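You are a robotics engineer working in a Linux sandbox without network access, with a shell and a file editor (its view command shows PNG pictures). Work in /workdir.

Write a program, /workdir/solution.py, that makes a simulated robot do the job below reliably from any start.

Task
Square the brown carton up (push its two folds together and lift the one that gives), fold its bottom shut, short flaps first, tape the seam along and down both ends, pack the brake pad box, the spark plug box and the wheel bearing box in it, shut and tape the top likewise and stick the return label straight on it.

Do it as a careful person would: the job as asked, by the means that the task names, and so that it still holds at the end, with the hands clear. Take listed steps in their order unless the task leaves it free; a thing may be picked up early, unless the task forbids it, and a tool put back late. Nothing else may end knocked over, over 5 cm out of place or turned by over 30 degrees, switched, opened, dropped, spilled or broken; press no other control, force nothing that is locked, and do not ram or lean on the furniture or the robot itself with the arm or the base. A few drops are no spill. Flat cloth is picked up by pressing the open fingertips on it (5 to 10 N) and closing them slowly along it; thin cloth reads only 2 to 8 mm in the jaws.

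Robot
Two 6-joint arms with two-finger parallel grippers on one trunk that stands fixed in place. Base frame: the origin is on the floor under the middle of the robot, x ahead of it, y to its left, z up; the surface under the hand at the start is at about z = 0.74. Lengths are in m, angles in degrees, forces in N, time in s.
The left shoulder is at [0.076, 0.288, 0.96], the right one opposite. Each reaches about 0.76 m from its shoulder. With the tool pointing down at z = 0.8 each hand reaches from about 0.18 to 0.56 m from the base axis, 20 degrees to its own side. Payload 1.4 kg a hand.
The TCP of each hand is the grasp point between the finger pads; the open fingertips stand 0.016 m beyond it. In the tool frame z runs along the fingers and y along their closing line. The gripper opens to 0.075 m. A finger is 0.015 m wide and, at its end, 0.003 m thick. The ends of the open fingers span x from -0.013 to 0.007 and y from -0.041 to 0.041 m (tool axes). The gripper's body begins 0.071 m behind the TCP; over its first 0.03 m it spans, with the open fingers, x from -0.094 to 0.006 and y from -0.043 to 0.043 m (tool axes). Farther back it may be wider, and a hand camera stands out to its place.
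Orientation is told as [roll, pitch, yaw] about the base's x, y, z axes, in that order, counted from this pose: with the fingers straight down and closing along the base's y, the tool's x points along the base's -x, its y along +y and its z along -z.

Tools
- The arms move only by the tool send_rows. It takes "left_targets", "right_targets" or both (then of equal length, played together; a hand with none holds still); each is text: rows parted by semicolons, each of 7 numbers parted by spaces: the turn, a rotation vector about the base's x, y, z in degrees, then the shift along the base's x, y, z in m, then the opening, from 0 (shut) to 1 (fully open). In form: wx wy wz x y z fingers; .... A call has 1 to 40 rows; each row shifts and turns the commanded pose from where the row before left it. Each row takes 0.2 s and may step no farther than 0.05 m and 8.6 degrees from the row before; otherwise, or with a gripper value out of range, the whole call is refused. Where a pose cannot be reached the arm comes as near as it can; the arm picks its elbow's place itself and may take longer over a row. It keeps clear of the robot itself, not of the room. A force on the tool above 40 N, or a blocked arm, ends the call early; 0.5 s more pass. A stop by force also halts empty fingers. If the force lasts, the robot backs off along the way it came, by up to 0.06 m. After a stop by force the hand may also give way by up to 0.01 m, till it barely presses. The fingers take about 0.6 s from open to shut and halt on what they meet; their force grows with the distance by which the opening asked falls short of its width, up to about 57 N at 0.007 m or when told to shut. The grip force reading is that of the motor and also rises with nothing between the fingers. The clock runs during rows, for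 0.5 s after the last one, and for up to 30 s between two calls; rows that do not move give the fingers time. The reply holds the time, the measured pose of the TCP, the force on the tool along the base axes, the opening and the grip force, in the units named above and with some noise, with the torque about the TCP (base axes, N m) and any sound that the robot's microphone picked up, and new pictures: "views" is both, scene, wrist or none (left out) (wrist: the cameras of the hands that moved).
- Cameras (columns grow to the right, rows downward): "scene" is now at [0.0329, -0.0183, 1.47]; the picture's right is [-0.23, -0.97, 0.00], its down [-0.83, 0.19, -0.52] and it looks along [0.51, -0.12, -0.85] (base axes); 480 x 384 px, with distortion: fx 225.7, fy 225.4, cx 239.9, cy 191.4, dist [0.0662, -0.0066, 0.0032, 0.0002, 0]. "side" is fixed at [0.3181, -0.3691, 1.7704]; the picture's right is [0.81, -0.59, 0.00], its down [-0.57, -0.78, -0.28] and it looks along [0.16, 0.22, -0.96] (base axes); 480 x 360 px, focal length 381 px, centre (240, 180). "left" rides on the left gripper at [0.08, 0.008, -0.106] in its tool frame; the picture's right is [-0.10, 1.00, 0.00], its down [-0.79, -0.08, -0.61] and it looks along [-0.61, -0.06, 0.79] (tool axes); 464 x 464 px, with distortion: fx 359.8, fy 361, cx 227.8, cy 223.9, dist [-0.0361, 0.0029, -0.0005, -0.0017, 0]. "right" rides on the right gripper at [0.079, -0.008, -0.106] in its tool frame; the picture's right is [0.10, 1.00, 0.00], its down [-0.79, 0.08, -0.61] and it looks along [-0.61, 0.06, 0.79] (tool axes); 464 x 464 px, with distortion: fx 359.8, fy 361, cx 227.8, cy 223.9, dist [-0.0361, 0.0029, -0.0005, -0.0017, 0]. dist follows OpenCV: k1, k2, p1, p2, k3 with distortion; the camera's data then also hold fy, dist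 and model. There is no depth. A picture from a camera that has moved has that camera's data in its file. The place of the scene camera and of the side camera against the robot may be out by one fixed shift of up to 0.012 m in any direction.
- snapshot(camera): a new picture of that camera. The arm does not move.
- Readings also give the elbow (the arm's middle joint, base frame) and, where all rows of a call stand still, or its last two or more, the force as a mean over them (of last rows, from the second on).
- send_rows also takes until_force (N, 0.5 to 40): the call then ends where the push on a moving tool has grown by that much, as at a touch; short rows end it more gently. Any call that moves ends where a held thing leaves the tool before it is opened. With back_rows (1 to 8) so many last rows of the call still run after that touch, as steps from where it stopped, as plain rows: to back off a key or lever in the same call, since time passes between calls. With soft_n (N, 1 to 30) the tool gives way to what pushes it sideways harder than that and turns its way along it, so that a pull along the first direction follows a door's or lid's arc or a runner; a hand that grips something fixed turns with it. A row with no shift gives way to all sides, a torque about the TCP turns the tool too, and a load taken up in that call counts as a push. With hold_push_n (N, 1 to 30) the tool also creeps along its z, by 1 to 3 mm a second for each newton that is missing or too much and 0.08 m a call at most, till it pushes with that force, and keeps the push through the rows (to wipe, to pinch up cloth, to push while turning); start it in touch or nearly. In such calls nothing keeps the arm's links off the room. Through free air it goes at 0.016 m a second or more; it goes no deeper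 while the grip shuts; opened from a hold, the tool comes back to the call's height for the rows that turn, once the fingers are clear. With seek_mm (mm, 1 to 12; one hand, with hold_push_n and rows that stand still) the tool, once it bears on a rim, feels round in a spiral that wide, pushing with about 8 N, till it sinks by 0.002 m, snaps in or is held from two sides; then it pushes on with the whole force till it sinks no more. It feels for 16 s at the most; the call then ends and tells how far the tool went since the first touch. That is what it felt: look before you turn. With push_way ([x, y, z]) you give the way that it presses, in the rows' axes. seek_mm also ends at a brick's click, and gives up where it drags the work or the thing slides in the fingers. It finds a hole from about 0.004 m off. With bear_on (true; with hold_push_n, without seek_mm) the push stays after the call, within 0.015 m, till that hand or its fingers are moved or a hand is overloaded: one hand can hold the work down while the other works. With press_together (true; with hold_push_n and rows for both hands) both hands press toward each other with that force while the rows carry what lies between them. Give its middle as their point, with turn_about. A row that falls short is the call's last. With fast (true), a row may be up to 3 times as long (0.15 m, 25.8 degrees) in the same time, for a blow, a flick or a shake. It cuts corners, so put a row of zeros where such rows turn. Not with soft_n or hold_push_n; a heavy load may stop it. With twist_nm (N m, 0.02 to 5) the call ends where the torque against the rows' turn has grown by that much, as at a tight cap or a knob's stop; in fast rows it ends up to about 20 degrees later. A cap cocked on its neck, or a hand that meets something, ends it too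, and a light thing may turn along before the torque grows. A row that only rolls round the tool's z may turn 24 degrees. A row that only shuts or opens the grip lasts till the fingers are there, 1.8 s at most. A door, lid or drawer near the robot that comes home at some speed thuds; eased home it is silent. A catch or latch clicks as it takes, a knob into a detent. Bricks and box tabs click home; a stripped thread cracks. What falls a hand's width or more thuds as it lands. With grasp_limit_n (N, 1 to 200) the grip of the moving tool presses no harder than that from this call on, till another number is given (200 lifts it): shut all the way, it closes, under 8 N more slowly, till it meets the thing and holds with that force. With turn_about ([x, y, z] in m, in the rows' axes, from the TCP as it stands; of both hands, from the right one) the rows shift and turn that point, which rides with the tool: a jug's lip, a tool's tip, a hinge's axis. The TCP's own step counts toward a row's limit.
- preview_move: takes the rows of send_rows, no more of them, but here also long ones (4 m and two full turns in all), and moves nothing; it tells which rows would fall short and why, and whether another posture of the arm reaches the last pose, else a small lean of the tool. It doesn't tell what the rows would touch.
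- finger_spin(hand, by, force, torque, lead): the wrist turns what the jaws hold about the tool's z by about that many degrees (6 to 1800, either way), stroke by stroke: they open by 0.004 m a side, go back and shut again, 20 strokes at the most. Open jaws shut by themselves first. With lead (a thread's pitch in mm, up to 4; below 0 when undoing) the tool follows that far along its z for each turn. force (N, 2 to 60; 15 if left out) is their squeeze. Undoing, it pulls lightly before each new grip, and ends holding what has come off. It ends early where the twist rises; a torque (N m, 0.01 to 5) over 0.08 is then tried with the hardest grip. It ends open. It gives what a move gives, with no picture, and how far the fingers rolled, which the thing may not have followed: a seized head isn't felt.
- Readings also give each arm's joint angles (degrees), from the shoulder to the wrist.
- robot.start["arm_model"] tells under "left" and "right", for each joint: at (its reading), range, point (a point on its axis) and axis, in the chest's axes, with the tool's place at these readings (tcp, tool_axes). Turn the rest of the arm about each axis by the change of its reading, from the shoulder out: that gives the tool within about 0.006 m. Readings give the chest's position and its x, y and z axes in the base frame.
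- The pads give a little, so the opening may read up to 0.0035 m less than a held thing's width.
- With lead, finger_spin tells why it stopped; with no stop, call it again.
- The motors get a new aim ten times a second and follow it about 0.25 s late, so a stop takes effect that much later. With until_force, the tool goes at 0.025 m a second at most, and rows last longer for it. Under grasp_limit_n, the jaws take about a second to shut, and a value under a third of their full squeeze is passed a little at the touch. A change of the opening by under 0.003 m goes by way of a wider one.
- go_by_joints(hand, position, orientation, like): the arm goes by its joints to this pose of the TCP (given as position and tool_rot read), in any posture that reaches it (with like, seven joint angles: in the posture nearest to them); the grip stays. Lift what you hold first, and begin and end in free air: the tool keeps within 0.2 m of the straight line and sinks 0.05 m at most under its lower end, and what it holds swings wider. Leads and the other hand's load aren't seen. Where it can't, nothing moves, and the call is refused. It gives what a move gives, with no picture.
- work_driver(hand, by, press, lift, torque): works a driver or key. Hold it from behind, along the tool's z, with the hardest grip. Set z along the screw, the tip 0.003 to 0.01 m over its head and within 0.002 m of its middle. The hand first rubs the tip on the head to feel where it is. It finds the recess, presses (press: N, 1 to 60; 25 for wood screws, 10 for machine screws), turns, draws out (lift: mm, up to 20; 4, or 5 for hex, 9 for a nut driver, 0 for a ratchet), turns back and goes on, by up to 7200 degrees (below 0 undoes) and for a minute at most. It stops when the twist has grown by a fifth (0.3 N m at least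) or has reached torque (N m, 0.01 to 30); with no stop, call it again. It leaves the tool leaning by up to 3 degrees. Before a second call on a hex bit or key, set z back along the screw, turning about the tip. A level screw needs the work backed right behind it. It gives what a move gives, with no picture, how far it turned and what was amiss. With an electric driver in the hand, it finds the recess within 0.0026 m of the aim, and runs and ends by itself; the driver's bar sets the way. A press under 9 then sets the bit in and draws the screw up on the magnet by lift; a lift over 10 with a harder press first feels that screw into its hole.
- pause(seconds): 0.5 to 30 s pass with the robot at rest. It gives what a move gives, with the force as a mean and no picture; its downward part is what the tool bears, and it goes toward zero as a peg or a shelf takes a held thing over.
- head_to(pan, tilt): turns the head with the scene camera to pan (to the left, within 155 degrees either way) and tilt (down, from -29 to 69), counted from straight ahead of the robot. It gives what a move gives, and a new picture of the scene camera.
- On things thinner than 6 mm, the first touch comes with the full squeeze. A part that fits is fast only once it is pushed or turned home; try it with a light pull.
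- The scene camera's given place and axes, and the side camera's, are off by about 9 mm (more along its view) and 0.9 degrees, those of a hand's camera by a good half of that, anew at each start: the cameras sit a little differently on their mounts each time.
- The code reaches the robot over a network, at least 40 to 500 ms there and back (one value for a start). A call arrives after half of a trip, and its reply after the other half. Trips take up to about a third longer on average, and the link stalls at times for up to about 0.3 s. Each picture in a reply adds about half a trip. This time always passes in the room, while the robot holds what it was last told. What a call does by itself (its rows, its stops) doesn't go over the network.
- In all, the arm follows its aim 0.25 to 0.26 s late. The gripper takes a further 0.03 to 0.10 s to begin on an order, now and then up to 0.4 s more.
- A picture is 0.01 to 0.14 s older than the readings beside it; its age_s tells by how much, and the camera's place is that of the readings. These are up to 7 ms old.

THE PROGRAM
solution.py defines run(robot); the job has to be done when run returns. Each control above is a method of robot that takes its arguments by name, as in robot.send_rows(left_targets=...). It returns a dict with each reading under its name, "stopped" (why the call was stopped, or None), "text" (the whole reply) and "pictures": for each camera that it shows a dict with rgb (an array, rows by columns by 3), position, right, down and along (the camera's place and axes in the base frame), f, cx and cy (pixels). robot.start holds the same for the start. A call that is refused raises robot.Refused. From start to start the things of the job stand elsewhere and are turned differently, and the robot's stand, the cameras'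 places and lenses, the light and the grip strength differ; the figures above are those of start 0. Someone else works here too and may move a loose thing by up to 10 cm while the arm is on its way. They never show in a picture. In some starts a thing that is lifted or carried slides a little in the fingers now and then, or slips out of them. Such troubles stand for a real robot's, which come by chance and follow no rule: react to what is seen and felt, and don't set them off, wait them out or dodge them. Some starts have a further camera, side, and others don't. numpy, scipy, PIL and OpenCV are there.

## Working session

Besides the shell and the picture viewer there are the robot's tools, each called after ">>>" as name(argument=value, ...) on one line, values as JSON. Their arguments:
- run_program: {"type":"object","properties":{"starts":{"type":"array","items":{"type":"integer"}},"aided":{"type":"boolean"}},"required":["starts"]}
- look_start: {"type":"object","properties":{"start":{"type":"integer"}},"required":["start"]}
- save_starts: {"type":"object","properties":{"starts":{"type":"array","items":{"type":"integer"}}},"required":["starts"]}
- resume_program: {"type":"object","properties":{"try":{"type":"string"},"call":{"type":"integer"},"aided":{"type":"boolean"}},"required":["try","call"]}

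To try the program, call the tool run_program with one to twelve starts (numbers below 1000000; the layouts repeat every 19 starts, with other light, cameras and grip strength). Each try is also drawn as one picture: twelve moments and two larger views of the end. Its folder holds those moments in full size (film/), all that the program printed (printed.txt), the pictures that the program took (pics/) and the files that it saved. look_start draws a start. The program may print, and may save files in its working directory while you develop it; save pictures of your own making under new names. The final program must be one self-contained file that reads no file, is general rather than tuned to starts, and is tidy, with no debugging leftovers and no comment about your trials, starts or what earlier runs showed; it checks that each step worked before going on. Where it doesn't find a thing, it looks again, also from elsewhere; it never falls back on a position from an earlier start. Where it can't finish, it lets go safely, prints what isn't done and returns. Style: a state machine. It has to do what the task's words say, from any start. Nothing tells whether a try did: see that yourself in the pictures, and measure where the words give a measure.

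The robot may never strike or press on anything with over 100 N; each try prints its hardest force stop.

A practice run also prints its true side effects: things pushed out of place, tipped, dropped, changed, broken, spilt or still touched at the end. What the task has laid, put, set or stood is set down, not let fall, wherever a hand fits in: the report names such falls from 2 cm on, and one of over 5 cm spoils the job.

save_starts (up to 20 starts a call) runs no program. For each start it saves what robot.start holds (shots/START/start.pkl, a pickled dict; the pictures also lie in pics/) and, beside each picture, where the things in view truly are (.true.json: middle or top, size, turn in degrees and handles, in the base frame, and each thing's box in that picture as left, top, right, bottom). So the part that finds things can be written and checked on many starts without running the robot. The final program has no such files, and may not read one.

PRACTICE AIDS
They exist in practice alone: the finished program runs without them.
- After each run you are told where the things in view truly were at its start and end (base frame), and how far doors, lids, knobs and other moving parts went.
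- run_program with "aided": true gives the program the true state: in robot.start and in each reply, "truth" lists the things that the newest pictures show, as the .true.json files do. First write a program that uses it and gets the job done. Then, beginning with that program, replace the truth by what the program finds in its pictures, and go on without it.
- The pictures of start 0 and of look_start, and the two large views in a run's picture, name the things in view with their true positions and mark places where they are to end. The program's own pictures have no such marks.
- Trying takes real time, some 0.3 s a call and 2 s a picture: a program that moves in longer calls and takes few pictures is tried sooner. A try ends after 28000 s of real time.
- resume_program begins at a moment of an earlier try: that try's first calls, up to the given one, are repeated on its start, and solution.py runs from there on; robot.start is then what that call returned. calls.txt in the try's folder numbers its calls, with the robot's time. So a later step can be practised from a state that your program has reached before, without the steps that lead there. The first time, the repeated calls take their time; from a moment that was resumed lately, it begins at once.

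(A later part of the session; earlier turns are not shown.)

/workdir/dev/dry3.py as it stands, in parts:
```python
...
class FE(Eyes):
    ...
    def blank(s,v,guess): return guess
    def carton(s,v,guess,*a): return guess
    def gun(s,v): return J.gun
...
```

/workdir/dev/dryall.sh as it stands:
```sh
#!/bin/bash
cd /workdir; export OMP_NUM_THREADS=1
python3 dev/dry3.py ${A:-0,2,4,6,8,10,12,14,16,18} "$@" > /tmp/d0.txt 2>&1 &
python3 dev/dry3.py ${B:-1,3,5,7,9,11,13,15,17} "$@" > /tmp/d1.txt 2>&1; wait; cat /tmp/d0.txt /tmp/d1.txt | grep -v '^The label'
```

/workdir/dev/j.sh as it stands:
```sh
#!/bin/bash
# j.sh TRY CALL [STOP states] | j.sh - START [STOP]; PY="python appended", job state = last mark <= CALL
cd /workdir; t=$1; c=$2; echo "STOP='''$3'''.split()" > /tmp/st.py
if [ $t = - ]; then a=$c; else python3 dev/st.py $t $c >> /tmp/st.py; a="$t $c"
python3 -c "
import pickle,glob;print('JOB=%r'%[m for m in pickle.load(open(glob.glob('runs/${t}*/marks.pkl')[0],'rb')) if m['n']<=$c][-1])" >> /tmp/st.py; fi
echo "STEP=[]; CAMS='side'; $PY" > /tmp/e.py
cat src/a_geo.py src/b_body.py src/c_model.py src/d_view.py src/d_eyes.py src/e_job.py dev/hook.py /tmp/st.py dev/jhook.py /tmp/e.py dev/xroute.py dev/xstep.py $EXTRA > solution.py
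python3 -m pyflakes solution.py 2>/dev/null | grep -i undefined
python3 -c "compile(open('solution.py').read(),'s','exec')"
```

```bash
cd /workdir; sed -i 's/    def carton(s,v,guess,\*a): return guess/    def likeliest_carton(s,v,guesses): return guesses[0]/' dev/dry3.py; sed -n 25,80p dev/dry3.py | cut -c1-220; PY="MAXREC=4" dev/j.sh - 0 done; time dev/dryall.sh | cut -c1-330
```

```text
            T={**{n:[b] for n,b in J.things.items() if not({'pick_box','loosen'}&set(names) and n in BOXES and np.linalg.norm(b.centre-p[-1])<.1) and not('take_label' in names and n=='feeder')},'gun':gun_blocks(J.gun) if
            for n,bl in T.items():
                for b in bl:
                    g=(distance_to(cs,b)-rs)[:,:-2].min()
                    if g<0.002: s.note(h+' '+n+'@'+[x for x in names[1:] if x not in('call','grip','travel','shift','follow','track','bring','approach','<listcomp>')][0],round(float(g),3))
        return s.out()
    def go_by_joints(s,**k): return s.out()
class V:
    screens=[]
class FE(Eyes):
    def look(s,*a,**k): v=V(); v.screens=[]; return v
    def has_left(s,*a): return False
    def blank(s,v,guess): return guess
    def likeliest_carton(s,v,guesses): return guesses[0]
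    def gun(s,v): return J.gun
    def box_close_by(s,v,n,b): return b
    def box(s,v,name): return J.things[name]
    def gun_close_by(s,v,g): return g
    def label_close_by(s,v,f): return label_on(f)
    def match(s,*a): raise Unseen('dry')
    def gun_in_hand(s,v,g): return g
    def taped(s,*a): return 1.0
    def label_on_carton(s,v,c,l): return Block(c.centre,c.axes,LABEL)
def width(s,h):
    f=sys._getframe(1); n=f.f_code.co_name
    return {'pick_gun':0.022,'carry_by_flap':0.004,'take_label':0.0003}.get(n) or (2*f.f_locals['box'].half[1] if n=='pick_box' else 0.022 if n=='withdraw' else s.opening[h]*0.075)
Body.width=width; Body.force=lambda s,h:np.zeros(3)
_drag=Job.drag
def drag(s,ways,axes,watched=None):
    _drag(s,ways,axes,watched)
    for n,b in s.things.items():
        if watched and np.allclose(b.centre,watched[0].centre): s.things[n]=b._replace(centre=b.centre+ways['left'][-1]-ways['left'][0]); s.visits['loosen']+=1
Job.drag=drag
def setup(L):
    global J,F
    m=pickle.load(open('/workdir/dev/lay3.pkl','rb'))[L]; F=Fake(); b=Body(F); J=Job(b,FE(b)); J.__dict__.update(thaw(m['job'])); J.eyes.table=np.float32(m['table']); J.plan_places(); J.park(); F.notes={}
    return J
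def go(L,state='clear',stop=()):
    out=[]; t0=time.time()
    while state not in stop and state!='done':
        J.visits[state]+=1
        if J.visits[state]>12: out.append('LOOP '+state); break
        try: new=getattr(J,state)()
        except Trouble as e: out.append('TROUBLE %s %s %s'%(state,e,[f.name for f in traceback.extract_tb(e.__traceback__)[1:4]])); break
        own=[J.carton.hull()] if J.carton else [blank_block(J.blank)]
        g=min(distance_to(outline(o._replace(centre=o.centre*(1,1,0)+Z*(TABLE+.01)) if abs(o.axes[2,2])>.5 else Block(o.centre*(1,1,0)+Z*(TABLE+.01),o.axes[:,[0,2,1]],o.half[[0,2,1]])),b).min() for o in own for b in J.ob
        if g<0.008 and state!='clear': F.note('carton',round(float(g),3))
        if F.notes: out.append('%s %s'%(state,F.notes)); F.notes={}
        state=new
    print(L,'wx %.2f'%J.work_x,state,'%.0fs'%(time.time()-t0),'rows',F.rows,{k:v for k,v in J.visits.items() if k in('clear','straighten','loosen')},*list(dict.fromkeys(out))[:6],sep=' | ',flush=True)
if sys.argv[0].endswith('dry3.py'):
    for L in sys.argv[1].split(','): setup(int(L)); go(int(L),stop=sys.argv[2:])
0 | wx 0.39 | done | 38s | rows | 3668 | {'clear': 3, 'straighten': 2}
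2 | wx 0.39 | done | 42s | rows | 3647 | {'clear': 3, 'straighten': 1}
4 | wx 0.39 | done | 68s | rows | 4252 | {'clear': 10, 'loosen': 9, 'straighten': 2} | square {'left feeder@square': -0.007, 'right gun@square': -0.006}
6 | wx 0.39 | done | 38s | rows | 3633 | {'clear': 3, 'straighten': 2}
8 | wx 0.39 | done | 35s | rows | 3561 | {'clear': 3, 'straighten': 1}
10 | wx 0.39 | done | 29s | rows | 3774 | {'clear': 3, 'straighten': 2}
12 | wx 0.39 | done | 43s | rows | 3533 | {'clear': 2, 'straighten': 1} | square {'right gun@square': -0.0}
14 | wx 0.39 | done | 34s | rows | 3584 | {'clear': 2, 'straighten': 2}
16 | wx 0.39 | done | 42s | rows | 3754 | {'clear': 3, 'straighten': 2}
18 | wx 0.43 | done | 42s | rows | 3752 | {'clear': 5, 'loosen': 1, 'straighten': 1}
1 | wx 0.39 | done | 37s | rows | 3554 | {'clear': 3, 'straighten': 1}
3 | wx 0.39 | done | 31s | rows | 3655 | {'clear': 2, 'straighten': 2}
5 | wx 0.39 | done | 51s | rows | 3799 | {'clear': 4, 'loosen': 1, 'straighten': 2}
7 | wx 0.39 | done | 42s | rows | 4006 | {'clear': 4, 'straighten': 4}
9 | wx 0.39 | done | 31s | rows | 3591 | {'clear': 2, 'straighten': 2}
11 | wx 0.39 | done | 38s | rows | 3603 | {'clear': 4, 'straighten': 1} | clear {'left deck@pick_box': -0.031, 'left deck@lower_box': 0.001} | square {'left feeder@square': 0.001}
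13 | wx 0.43 | done | 30s | rows | 3854 | {'clear': 3, 'straighten': 2}
15 | wx 0.39 | done | 33s | rows | 3811 | {'clear': 4, 'loosen': 1, 'straighten': 2}
17 | wx 0.43 | done | 35s | rows | 3779 | {'clear': 1, 'straighten': 2}
real	6m53.070s
user	11m30.450s
sys	0m37.334s
```

```bash
cd /workdir && ls && wc -l src/*.py && cat dev/j.sh && ls runs | tail -20
```

```text
dev
pics
runs
shots
solution.py
src
src_098
src_101
start0
v
   225 src/a_geo.py
   289 src/b_body.py
   223 src/c_model.py
   361 src/d_eyes.py
   234 src/d_view.py
   963 src/e_job.py
  2295 total
#!/bin/bash
# j.sh TRY CALL [STOP states] | j.sh - START [STOP]; PY="python appended", job state = last mark <= CALL
cd /workdir; t=$1; c=$2; echo "STOP='''$3'''.split()" > /tmp/st.py
if [ $t = - ]; then a=$c; else python3 dev/st.py $t $c >> /tmp/st.py; a="$t $c"
python3 -c "
import pickle,glob;print('JOB=%r'%[m for m in pickle.load(open(glob.glob('runs/${t}*/marks.pkl')[0],'rb')) if m['n']<=$c][-1])" >> /tmp/st.py; fi
echo "STEP=[]; CAMS='side'; $PY" > /tmp/e.py
cat src/a_geo.py src/b_body.py src/c_model.py src/d_view.py src/d_eyes.py src/e_job.py dev/hook.py /tmp/st.py dev/jhook.py /tmp/e.py dev/xroute.py dev/xstep.py $EXTRA > solution.py
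python3 -m pyflakes solution.py 2>/dev/null | grep -i undefined
python3 -c "compile(open('solution.py').read(),'s','exec')"
100_start13
100_start15
100_start16
100_start18
100_start2
100_start4
100_start5
100_start7
101_start19
101_start20
101_start22
101_start23
101_start24
101_start25
101_start26
101_start27
101_start28
101_start31
101_start35
101_start37
```

```bash
cd /workdir && PY="MAXREC=4" dev/j.sh - 0 done && wc solution.py && cat src/e_job.py | head -c 29000
```

```text
  2427  16835 140149 solution.py


# ---------------------------------------------------------------- the job

PARKED = {h: (vec(0.17, 0.55 * SIDE[h], 1.02), tool(0, -15, 60 * SIDE[h])) for h in HANDS}
WORK_PLACES = {'short flaps': (-0.13, 84), 'long flaps': (-0.18, 64), 'turning': (-0.15, 90), 'packing': (-0.085, 92)}
TAPING_PLACES = np.array([(0.34, -0.21, 120), (0.37, -0.205, 124), (0.4, -0.185, 130), (0.43, -0.17, 132), (0.46, -0.15, 134)])
LABEL_LANE = -0.042
FLEX, PINNING, BOX_WEIGHT = 0.00033, 22.0, 2.0
PACKING_GRASP, BOX_GRASPS = (32, 0), [(lean, station) for station in (0, 0.45, -0.45) for lean in (20, 10, 32, 0, 42, -10, -20, -32)]
ENOUGH, MOST_VISITS, MOST_FAILURES = 0.4, 40, 6
RETRIES = {'square': 'straighten', 'stand_up': 'check_standing', 'tape': 'take_gun', 'tape_end': 'check_tape',
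           'check_tape': 'take_gun', 'stick_label': 'take_label'}
BERTHS = {'spark': (-0.04, 0, -22), 'brake': (0.026, 0, 14), 'bearing': (0.015, 0.034, 8)}


class Job:
    """The state machine. Each state is a method that returns the name of the next one."""

    def __init__(self, body, eyes):
        self.body, self.eyes = body, eyes
        self.things, self.gun, self.gun_home, self.work_x, self.places = {}, None, None, None, {}
        self.blank, self.carton, self.former, self.face = None, None, None, 'bottom'
        self.grasp, self.gun_place, self.held, self.pinch, self.lag = None, None, None, None, np.zeros(6)
        self.failures, self.visits, self.interrupted = Counter(), Counter(), None

    # ------------------------------------------------------------ helpers

    def obstacles(self, without=()):
        """Blocks for all but the carton."""
        blocks = [block for name, block in self.things.items() if name not in without]
        blocks += [label_on(self.things['feeder'])] if 'feeder' in self.things and 'label' not in without else []
        return blocks + (gun_blocks(self.gun) if self.gun and 'gun' not in without else [])

    def bulk(self):
        """One block round the carton."""
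        return self.carton.hull() if self.carton else blank_block(self.blank)

    def everything(self, without=()):
        own = self.carton.blocks(hollow=True) if self.carton else [blank_block(self.blank)] if self.blank else []
        return self.obstacles(without) + own

    def room_at(self, spots, spheres):
        """For each spot, the least gap between the things on the table and these spheres when shifted there."""
        return np.min([distance_to(spots[:, None] + spheres[:, :3], block) - spheres[:, 3] for block in self.obstacles()], axis=(0, 2))

    def park(self):
        self.body.bring(PARKED, self.everything())
        self.body.settle()

    def see_all(self):
        eyes, view, ahead = self.eyes, self.eyes.look(), vec(0.5, -0.2, TABLE)
        eyes.find_table(view)
        self.things['stand'] = self.seek(eyes.stand, ahead, view)
        self.blank = self.seek(eyes.flat_blank, ahead, view)
        self.things['feeder'] = self.seek(eyes.feeder, ahead + 0.3 * Y, view)
        self.things.update({name: self.seek(partial(eyes.box, name=name), ahead + 0.3 * Y, view) for name in BOXES})
        self.gun = self.seek(eyes.gun, ahead - 0.35 * Y, view)

    def seek(self, find, near, view=None):
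        """What find makes of the head's usual view or, failing that, of views by the hands and with the head turned."""
        hands, failure = sorted(HANDS, key=lambda h: -SIDE[h] * (near[1] + 0.15)), None
        looks = [lambda: view or self.eyes.look(), *(partial(self.look_at, h, near * (1, 1, 0) + TABLE * Z, -Z, 0.4) for h in hands),
                 *(partial(self.eyes.look, gaze=gaze) for gaze in OTHER_GAZES)]
        for look in looks:
            try:
                return find(look())
            except (Unseen, NoWay) as trouble:
                failure = failure or trouble
            finally:
                self.park()
        raise failure

    def overview(self, handled=None):
        """A picture of the table without the arms, after which the loose things are known in their present places."""
        self.park()
        eyes, view = self.eyes, self.eyes.look(screens=self.carton.blocks() if self.carton else ())
        for name, block in self.things.items():
            if name == handled or name != 'stand' and eyes.has_left(view, [block._replace(half=0.9 * block.half)]):
                self.things[name] = self.seek(eyes.feeder if name == 'feeder' else partial(eyes.box, name=name), block.centre, view)
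        if self.gun and (handled == 'gun' or eyes.has_left(view, disc(*self.gun, 0.045, 0.02, 8) + [gun_handle(self.gun)])):
            self.gun = self.seek(eyes.gun, self.gun[0], view)
        view.screens = [DECK, *self.obstacles()]
        return view

    def see_blank(self):
        self.blank = self.seek(partial(self.eyes.blank, guess=self.blank), self.bulk().centre, self.overview())
        return self.blank

    def see_carton(self):
        """Find the carton where it should be or, after it was carried, as it was before."""
        guesses = [carton for carton in (self.carton, self.former) if carton]
        self.carton, self.former = self.seek(partial(self.eyes.likeliest_carton, guesses=guesses), self.carton.centre, self.overview()), None
        return self.carton

    def approach(self, poses, watched=None):
        """Bring the hands up to the carton or another thing, and make sure that it has stayed in its place meanwhile."""
        self.body.bring(poses, self.everything())
        if self.eyes.has_left(self.eyes.look(), watched or ([self.carton.trunk()] if self.carton else blank_plates(self.blank))):
            raise Trouble('the thing that the hands came for has been moved')

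    def drag(self, ways, axes, watched=None):
        """Press the fingertips on a thing and draw it along their ways, pulling the harder the more they lag."""
        body, pull = self.body, {h: 0 * Z for h in ways}

        def pressing(k, force, height=0.0):
            return {h: (*body.bearing(h, ways[h][k] + height * Z, axes[h], pull[h] - force * Z), 0) for h in ways}

        self.approach(pressing(0, 0, 0.04), watched)
        body.track([pressing(0, 0, 0.025), pressing(0, 0, 0.015)], step=0.015)
        body.follow(pressing(0, 7), step=0.012)
        ways, last = {h: way + (body.tip(h) - way[0]) * (1, 1, 0) for h, way in ways.items()}, len(ways[min(ways)]) - 1
        for k in [*range(1, last), *[last] * 4]:
            body.follow(pressing(k, 7), step=0.015)
            misses = {h: (ways[h][k] - body.tip(h)) * (1, 1, 0) for h in ways}
            if k == last and max(map(np.linalg.norm, misses.values())) < 0.006:
                break
            pull = {h: np.clip(pull[h] + 70 * misses[h], -8, 8) for h in ways}
        ways, pull = {h: [ways[h][last] - misses[h]] for h in ways}, {h: 0 * Z for h in ways}
        body.follow(side_by_side([pressing(0, 4), pressing(0, 0, 0.05)]), step=0.02)

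    def loosen(self, h, blocks, top, worth):
        """Draw a thing that a hand cannot grasp to where it can. top is a spot on it, and worth rates each shift."""
        others = [block for block in self.everything() if not any(np.array_equal(block.centre, own.centre) for own in blocks)]
        rim, plans = np.vstack([outline(block) * (1, 1, 0) + (TABLE + 0.005) * Z for block in blocks]), []

        def room(shift):
            return min(self.eyes.within_table(rim[::4] + shift).min(), *(distance_to(rim + shift, block).min() for block in others))

        for shift in [far * yawed(angle)[:, 0] for far in (0.025, 0.04, 0.06, 0.09) for angle in range(0, 360, 30)]:
            lack = min(room(k * shift) - min(room(0 * shift) + 0.01 * k, 0.01) for k in (0.3, 0.6, 1))
            plans.append((np.mean([min(worth(k * shift), 0.8) for k in (0.75, 1, 1.15)]) + 100 * min(lack, 0) - 3 * np.linalg.norm(shift), shift))
        shift = max(plans, key=lambda plan: plan[0])[1]
        print('   loosen', top.round(3), shift.round(3), max(plan[0] for plan in plans))  # DEV
        way = top + np.linspace(0, 1, 5)[:, None] * (shift + 0.01 * unit(shift))
        options = leanings((15, 30, 45, 60), range(-150, 181, 30), (0, 45, -45, 90, -90))
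        self.drag({h: way}, {h: self.best_axes(h, options, way[::2], others)}, [block._replace(half=0.8 * block.half) for block in blocks])

    def look_at(self, h, target, way, distance):
        """A view of a point by a hand's camera, as nearly along a way as the arm allows."""
        p, R, sight = self.eyes.aims(h, target[None], distance, self.everything())
        for k in np.argsort(-sight @ unit(way))[:4]:
            with suppress(NoWay):
                self.body.bring({h: (p[k], R[k], 1.0)}, self.everything())
                return self.eyes.look(h)
        raise NoWay('the %s camera cannot be brought there' % h)

    def place(self, where):
        """The carton as near to a working place as the things on the table let it be."""
        x, y, toward = self.places[where]
        spots = np.array([vec(x + dx, y + dy, TABLE + 0.01) for dx in np.arange(-0.02, 0.04, 0.01) for dy in np.arange(-0.15, 0.04, 0.01)])
        half = vec(LENGTH / 2 + 0.01, WIDTH / 2 + (0.03 if toward < 100 else 0), 0)
        room = self.room_at(spots, np.c_[outline(Block(0 * Z, yawed(toward), half)), np.zeros(80)])
        spot = spots[np.argmax(np.minimum(room, 0.025) - 0.1 * np.linalg.norm(spots[:, :2] - (x, y), axis=1))]
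        return self.carton.settled(*spot[:2], yawed(toward))

    def is_at(self, where, reach, degrees):
        goal = self.place(where)
        return (np.linalg.norm((goal.centre - self.carton.centre)[:2]) < reach
                and abs(wrap(heading(self.carton.axes[:, 0]) - self.places[where][2])) < degrees)

    def best_axes(self, h, options, tips, blocks, opening=0):
        """The first of these tool axes that leaves about the most room with the fingertips at each of the tips."""
        R = np.repeat(options[:, None], len(tips), 1)
        worth = self.body.worth(h, behind(np.array(tips), R), R, [blocks] * len(tips), opening)
        return options[np.argmax(worth > worth.max() - 0.1)]

    def hover(self, h, poses, opening):
        """Bring a hand to the first of these poses that leaves about the most room."""
        worth = self.body.worth(h, *stacked([[pose] for pose in poses]), [self.everything()], opening, margin=0.01)
        self.body.bring({h: (*poses[np.argmax(worth > worth.max() - 0.1)], opening)}, self.everything())

    def clasp(self, h, way, frames, spot, openings):
        """The best way for a hand to bear on its end wall all along a way: its worth, tool axes in the frames', and opening.

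        Two fingertips across the wall keep the carton from turning and shearing; shut fingers reach farther round.
        """
        gaps, way, frames = [0.008] * len(way) + [0.035] * 2, [*way, way[0], way[-1]], np.array([*frames, frames[0], frames[-1]])
        tips, found = np.array([pose.at(*spot + SIDE[h] * (LENGTH / 2 + gap) * X) for pose, gap in zip(way, gaps)]), []
        for opening in openings:
            options, liking = [], []
            for slant in np.radians((25, 33, 41, 50) if opening else (36, 45, 55, 62, 68)):
                for around in np.radians(np.arange(0, 360, 10)):
                    lean = vec(0, math.cos(around), math.sin(around))
                    z = -SIDE[h] * X * math.cos(slant) - lean * math.sin(slant)
                    for flat in (np.cross(X, lean), np.cross(lean, X)):
                        options.append(np.column_stack([np.cross(flat, z), flat, z] if opening else [flat, np.cross(z, flat), z]))
                        liking.append(0.3 + 0.3 * abs(lean[2]) if opening else 0)
            R = frames @ np.array(options)[:, None]
            worth = self.body.worth(h, behind(tips, R), R, [self.obstacles() + pose.blocks() for pose in way], opening, margin=0.01)
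            worth = np.minimum(worth, 0.8) + liking
            found.append((worth.max(), options[np.argmax(worth)], opening))
        return max(found, key=lambda option: option[0])

    def carry(self, goal, squeeze=9.0):
        """Clasp the carton by its end walls and set it down at goal, or half way there if the hands have little room.

        To tip it, they clasp it near the side that has to come up, so that its weight swings it round, and roll it down.
        """
        body, start, plans = self.body, self.carton, []
        if abs(goal.axes[2] @ start.axes[2]) < 0.5:
            spot, openings = 0.058 * goal.axes[2] + 0.012 * Z, (0,)
            way = start.way_to(goal.propped(18), 6, 0.018) + [goal.propped(9), goal]
            ways = [(way, most, (90 - most) / 100) for most in (90, 75, 62, 52)]
        else:
            spot, openings, way = 0 * Z, (0.65, 0), start.way_to(goal, 7, 0.003)
            ways = [(way, 180, 0), (start.way_to(start.way_to(goal, 3, 0)[2], 5, 0.003), 180, 0.35)]
        for way, most, drawback in ways:
            swings = [turn_of(pose.axes @ start.axes.T) for pose in way]
            frames = [turn(swing * most / max(np.linalg.norm(swing), most)) @ start.axes for swing in swings]
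            found = {h: self.clasp(h, way, frames, spot, openings) for h in HANDS}
            plans.append((min(option[0] for option in found.values()) - drawback, way, frames, found))
            if plans[-1][0] + drawback > 0.7:
                break
        worth, way, frames, found = max(plans, key=lambda plan: plan[0])
        print('   clasp', [round(p[0], 2) for p in plans], [(found[h][1][:, 2].round(2), found[h][2]) for h in HANDS])  # DEV
        if worth < -0.6:
            raise NoWay('the hands have no room to clasp the carton')

        def holding(k, force=0.0, gap=0.0, weight=0.0, height=0.0):
            tips = {h: way[k].at(*spot + SIDE[h] * (LENGTH / 2 + 0.005 + gap) * X) + height * Z for h in HANDS}
            return {h: (*body.bearing(h, tips[h], frames[k] @ found[h][1], weight * Z - SIDE[h] * force * way[k].axes[:, 0]), found[h][2]) for h in HANDS}

        self.approach(holding(0, gap=0.03))
        body.track([holding(0, gap=0.02), holding(0, gap=0.012)], step=0.015)
        body.follow(holding(0, squeeze), step=0.012, swing=3, rest=1)
        self.former, self.carton = start, way[-1]
        body.follow(side_by_side([holding(k, squeeze, weight=1.0) for k in range(1, len(way) - 1)]), step=0.012, swing=4)
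        body.follow(holding(-1, squeeze, height=-0.005), step=0.008, swing=3)
        body.follow(side_by_side([holding(-1, height=-0.005), holding(-1, gap=0.03, height=-0.005)]), step=0.012, swing=3)

    def carry_by_flap(self, goal):
        """Take the empty carton to goal by a long flap, for a clasp would crush it while both ends are open.

        In a tipping, its low edge trails on the table and the flap bends, so that the hand need not turn as far.
        """
        body, tipping = self.body, self.carton.axes[2, 2] < 0.5
        if not tipping:
            aim = goal.moved(goal.centre + np.clip(goal.centre - self.carton.centre, -0.018, 0.018) * (1, 1, 0), goal.axes)
        else:
            trailing = goal.moved(goal.centre + (0.042 if goal.legs else 0.012) * goal.axes[:, 1] - 0.01 * Y, yawed(-7 * goal.legs) @ goal.axes)
            aim = trailing.propped(11)
        way = self.carton.way_to(aim, 6, 0.003)[1:-1]

        def pinching(pose, grip, share, depth=0.035, bent=True):
            h, i, slant, station, bend = grip
            radial, normal = pose.flap_axes(i, (bend + 7) * share - bend if tipping else 0)
            z = -SIDE[h] * pose.axes[:, 0] * math.sin(math.radians(slant)) - radial * math.cos(math.radians(slant))
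            y = normal * SIDE[h] * (1 if i == 3 else -1)
            R = np.column_stack([np.cross(y, z), y, z])
            reach = (FLAP - depth) * (radial if bent else pose.axes[:, 2])
            return behind(pose.hinge(i)[0] + SIDE[h] * station * pose.axes[:, 0] + reach, R), R

        plans = []
        for h in HANDS:
            grips = [(h, i, slant, station, bend) for bend in ((18, 28) if tipping else (0,)) for station in (0.02, 0.05, 0.075)
                     for i in ((3,) if tipping else (2, 3)) for slant in (30, 40, 20, 50, 0)]
            paths = [[pinching(way[0], grip, 0, -0.025, False)] + [pinching(pose, grip, k / 5) for k, pose in enumerate(way)] for grip in grips]
            scenes = [self.obstacles() + pose.blocks(without=(2, 3)) for pose in way[:1] + way]
            worth = body.worth(h, *stacked(paths), scenes, 0.7, [body.aim[OTHER[h]]] * len(scenes), 0.012)
            best = np.argmax(worth > worth.max() - 0.15)
            plans.append((worth[best] - grips[best][4] / 100, grips[best], paths[best]))
        worth, grip, path = max(plans, key=lambda plan: plan[0])
        print('   pinch', grip, round(worth, 2))  # DEV
        if worth < -0.3:
            raise NoWay('the hands have no room at the long flaps')
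        h = grip[0]
        self.approach({h: (*path[0], 0.9)})
        body.track([{h: pinching(way[0], grip, 0, depth, False)} for depth in (-0.01, 0.015, 0.035)], step=0.02)
        body.grip(h, 0, grasp_limit_n=30)
        if body.width(h) < 0.0008:
            raise Trouble('the hand missed the flap')
        self.former, self.carton = self.carton, goal
        body.follow({h: path[2:]}, step=0.02, swing=5)
        body.track([{h: (path[-1][0] - 0.006 * Z, path[-1][1])}] * 2, step=0.008)
        body.grip(h, 0.9, grasp_limit_n=200)
        R = path[-1][1]
        body.follow({h: [(behind(goal.hinge(grip[1])[0] + (FLAP - depth) * Z + SIDE[h] * grip[3] * goal.axes[:, 0], R), R) for depth in (0.025, -0.03)]}, step=0.012)

    def shift_carton(self, where, state):
        if self.face == 'bottom' and max(self.carton.flaps[:2]) < 80:
            self.carry_by_flap(self.place(where))
        else:
            self.carry(self.place(where))
        self.see_carton()
        return state

    # ------------------------------------------------------------ states: squaring

    def survey(self):
        """Look at the table, then show the flat carton to the hands' cameras so that the arms and all cameras agree."""
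        body, eyes = self.body, self.eyes
        self.park()
        self.see_all()
        views = []
        for h in HANDS:
            for pose in eyes.calibration_poses(h, self.blank, self.everything()):
                body.bring({h: pose}, self.everything())
                views.append(eyes.look(h, self.obstacles()))
            self.park()
        scene = eyes.look()
        if np.linalg.norm(eyes.flat_blank(scene).fold - self.blank.fold) > 0.006:
            raise Trouble('the flat carton was moved')
        eyes.calibrate(views, scene, self.blank)
        self.see_all()
        self.plan_places()
        return 'clear'

    def plan_places(self):
        """Choose where the carton is worked on: on the table, and with room for the tape gun before the leaflet's stand."""
        table, stand = self.eyes.table[:, 0], self.things['stand']
        edge = float(table[np.abs(table[:, 1]) < 0.7, 0].min())
        self.work_x = float(np.clip(edge + 0.12, 0.39, 0.43))
        while self.work_x > edge + 0.1 and distance_to(vec(self.work_x + 0.13, -0.25, 0.76), stand) < 0.04:
            self.work_x -= 0.01
        self.places = {name: (max(self.work_x - 0.03, 0.38) if name == 'packing' else self.work_x, *place) for name, place in WORK_PLACES.items()}
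        for x in np.arange(np.clip(edge + 0.135, 0.405, 0.45), 0.335, -0.005):
            place = self.places['taping'] = [float(np.interp(x, TAPING_PLACES[:, 0], column)) for column in TAPING_PLACES.T]
            hub, axes = self.gun_at(-0.17, -0.05, -20, Carton(vec(*place[:2], TABLE + HEIGHT / 2), yawed(place[2])))
            if (distance_to(hub + GUN_SPHERES[:, :3] @ axes.T, stand) - GUN_SPHERES[:, 3]).min() > 0.03:
                break

    def work_area(self, right=0.6, left=0.045):
        return Block(vec(self.work_x, (left - right) / 2, TABLE), np.eye(3), vec(0.14, (left + right) / 2, 0.19))

    def clear(self):
        """Set the tape gun farther to the right and the boxes farther to the left, if they lie in the way of the work."""
        if self.visits['clear'] > 9:
            return 'straighten'
        if min(distance_to(outline(block), self.work_area(0.48)).min() for block in gun_blocks(self.gun)) < 0:
            self.move_gun(self.gun_rest())
            self.see_gun()
            return 'clear'
        names = [name for name in BOXES if distance_to(outline(self.things[name]), self.work_area()).min() < 0]
        names = names or [name for name in BOXES if self.reach_for(name, [PACKING_GRASP], [self.work_area(left=0.02)])[0] < ENOUGH]
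        if not names:
            return 'straighten'
        self.free_box(max(names, key=lambda name: self.reach_for(name, BOX_GRASPS)[0]))
        return 'clear'

    def straighten(self):
        """Drag the flat carton under two fingertips until its folds lie left and right, with room for the hands."""
        body, blank = self.body, self.blank
        middle, error = blank_block(blank).centre, wrap(90 - heading(blank.axes[:, 0]))
        spots = np.array([vec(self.work_x + x, y, middle[2]) for x in np.arange(-0.03, 0.07, 0.01) for y in np.arange(-0.38, -0.13, 0.01)])

        def room(spots, swing, hands=()):
            axes, cover = yawed(swing) @ blank.axes, hand_spheres(0)
            spheres = [np.c_[outline(Block(0 * Z, axes, blank_block(blank).half)), np.zeros(80)]]
            for h in hands:
                R = axes @ yawed(-90) @ tool(-21 if h == 'left' else 8, -10, 0)
                spheres.append(np.c_[behind(0.225 * SIDE[h] * axes[:, 0], R) + cover[:, :3] @ R.T, cover[:, 3]])
            return self.room_at(spots, np.vstack(spheres))

        def rating(spots, swing):
            return np.minimum(room(spots, swing, HANDS), 0.02) - 0.12 * np.abs(spots - (self.work_x + 0.02, -0.2, middle[2])) @ (1, 0.4, 0)

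        ratings, present, plans = rating(spots, error), min(room(middle[None], 0)[0], 0.012), []
        if blank.angle > 12 or abs(error) < 8 and rating(middle[None], 0)[0] > ratings.max() - 0.009 - 0.002 * self.visits['straighten']:
            return 'square'
        for swing in np.clip(error, -32, 32) * vec(1, 0.5, 0):
            way = np.min([room(middle + k * (spots - middle), k * swing) - min(present + 0.02 * k, 0.012) for k in (0.1, 0.25, 0.5, 0.75, 1)], axis=0)
            merits = ratings + 4 * np.minimum(way, 0) + 0.002 * abs(swing)
            plans.append((merits.max(), swing, spots[np.argmax(merits)]))
        _, swing, goal = max(plans, key=lambda plan: plan[0])
        print('   drag', middle[:2].round(3), round(error), '->', goal[:2].round(3), round(swing), round(_, 3))  # DEV

        ways = {h: np.array([vec(*(middle + k * (goal - middle))[:2], TABLE + 0.01) + yawed(swing * (k - 0.5)) @ (0.1 * SIDE[h] * Y)
                             for k in np.linspace(0, 1, 7)]) for h in HANDS}
        options = {h: leanings((25, 35, 48), 10 - SIDE[h] * vec(50, 25, 75), (0, 45, -45, 90, -90)) for h in HANDS}
        self.drag(ways, {h: self.best_axes(h, options[h], ways[h][::3], self.obstacles()) for h in HANDS})
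        self.blank = Blank(goal + yawed(swing) @ (blank.fold - middle), yawed(swing) @ blank.axes, blank.angle)
        self.see_blank()
        return 'straighten'

    def square(self):
        """Push the folds together, lift the right one, and bend the walls past square so that they spring back to it."""
        body, blank = self.body, self.blank
        frame, fold, first = blank.axes @ yawed(-90), blank.fold, blank.angle if blank.angle > 12 else 0
        squeeze = min(24 + 2 * self.failures['square'], 29)

        def holding(angle, push, gap=0.0, height=0.0, down=0.0, slid=0.0):
            a, radius = math.radians(angle), np.interp(angle, [0, 25, 60, 100], [0.171, 0.168, 0.158, 0.148])
            origin, floating, gap = fold - slid * blank.axes[:, 0], height > 0 or slid > 0, gap - FLEX * push
            chord = vec(0, LENGTH + WIDTH * math.cos(a), -WIDTH * math.sin(a))
            right = origin + frame @ vec(0, -LENGTH - radius * math.cos(a) - gap, radius * math.sin(a) + height - 0.004)
            left = origin + frame @ vec(0, 0.004 + gap, height + (0.012 if slid else -0.002))
            force = push * unit(chord) * (1, 1, angle > 24) - down * Z
            roll = np.interp(angle, [65, 95, 120], [21, 42, 60]), np.interp(angle, [12, 30, 80], [6, 14, 28])
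            return {'left': (*body.bearing('left', left, frame @ tool(-roll[0], -10, 0), frame @ vec(0, -0.95 * force[1], -(4 + down) * (not floating))), 0),
                    'right': (*body.bearing('right', right, frame @ tool(roll[1], -10, 0), frame @ force), 0)}

        def span():
            return np.linalg.norm(body.tip('left') - body.tip('right')) + FLEX * (body.force('left') - body.force('right')) @ blank.axes[:, 0]

        self.approach(holding(first, 0, 0.018, 0.05))
        body.follow(holding(first, 0, 0.018, down=2), step=0.01)
        fold = fold + blank.axes[:, 0] * ((body.tip('left') - fold) @ blank.axes[:, 0] - 0.004)
        body.follow({'right': [holding(first, push, down=1)['right'] for push in (0, 5)]}, step=0.008, swing=3)
        if not first:
            body.follow(holding(0, 11, down=2), step=0.008, swing=3)
            if span() < LENGTH + WIDTH - 0.02:
                raise Trouble('a fingertip slid over its fold')
            body.follow(holding(0, squeeze, down=1), step=0.008, swing=3, rest=1)
            flat = span()
            lifting = ((6, squeeze), (12, squeeze), (18, squeeze - 3), (24, 17), (30, 14))
            body.follow(side_by_side([holding(*way) for way in lifting]), step=0.006, swing=3, rest=1)
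            if span() > flat - 0.005:
                body.follow(side_by_side([holding(*way) for way in ((18, 12), (8, 9), (3, 3), (2, 0, 0.015))]), step=0.012, swing=3)
                raise Trouble('the fold does not give')
        pushes = {18: 18, 24: 16, 30: 14, 37: 11, 45: 9, 55: 7, 68: 5}
        body.follow(side_by_side([holding(angle, push) for angle, push in pushes.items() if angle > min(first or 30, 60)]), step=0.007, swing=3)
        way = [holding(68, 4.5, slid=slid) for slid in (0.001, 0.06, 0.12)]
        way += [holding(angle, 3, slid=0.12) for angle in (80, 90, 100, 110, 120)]
        body.follow(side_by_side(way), step=0.008, swing=3)
        fold, hinge = (fold - (0.12 + k) * blank.axes[:, 0] for k in (0, LENGTH))
        body.shift({'left': 0.13 * blank.axes[:, 0] + 0.07 * Z}, step=0.015)

        def bending(angle, force):
            a = math.radians(angle)
            tip = hinge + frame @ vec(0, 0.025, 0) + frame @ vec(0, -math.cos(a), math.sin(a)) * 0.14
            return body.bearing('right', tip, frame @ tool(25, -10, 0), frame @ vec(0, 0.3, -1) * force)

        body.follow({'right': [bending(125, 1), bending(135, 4), bending(140, 8)]}, step=0.008, swing=3, rest=8)
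        body.follow({'right': [bending(angle, 0) for angle in (130, 115, 100, 85, 70)]}, step=0.012, swing=3)
        self.blank = Blank(fold + 0.03 * blank.axes[:, 0], blank.axes, 86)
        return 'check_square'

    def check_square(self):
        return 'stand_up' if abs(self.see_blank().angle - 90) < 14 else 'straighten'

    def stand_up(self):
        blank = self.blank
        middle = blank_block(blank).centre
        self.carton = Carton(middle, blank.axes @ turn(-90 * X)).settled(*middle[:2], blank.axes @ turn(-90 * X))
        self.carry_by_flap(self.place('short flaps'))
        return 'check_standing'

    def check_standing(self):
        with suppress(Unseen):
            if self.see_carton().axes[2, 2] > 0.5:
                return 'fold_short'
        self.carton = self.former = None
        return 'check_square'

    # ------------------------------------------------------------ states: shutting

    def fold_short(self):
        """Fold the short flaps in, and on past level where there is room, so that they stay down."""
        if not self.is_at('short flaps', 0.03, 8):
            return self.shift_carton('short flaps', 'fold_short')
        body, carton = self.body, self.carton
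        first, last = carton.flaps[:2], (175, 175 if self.face == 'bottom' else 108)

        def folding(angle, force=0.0, gap=0.0, back=False):
            poses = {}
            for i, h in enumerate(HANDS):
                a = np.clip(angle, 0.59 * (last[i] - 12) - 5 if back else first[i], last[i])
                R = turn(-carton.axes[:, 0] * np.interp(a, [20, 70, 120, 170], [10, 3, 3, 10]))
                R = R @ carton.end_on(i, np.interp(a, [60, 110, 160, 175], [45, 35, 14, 4]))
                normal = carton.flap_axes(i, a)[1]
                tip = carton.touching(i, a, R, np.interp(a, [60, 140], [0.058, 0.05]), -0.008) + gap * normal
                poses[h] = (*body.bearing(h, tip, R, -force * normal), 0.6)
            return poses

        self.approach(folding(0, gap=0.025))
        body.track([folding(0, gap=0.012), folding(0, gap=0.004)], step=0.012)
        for angle
```

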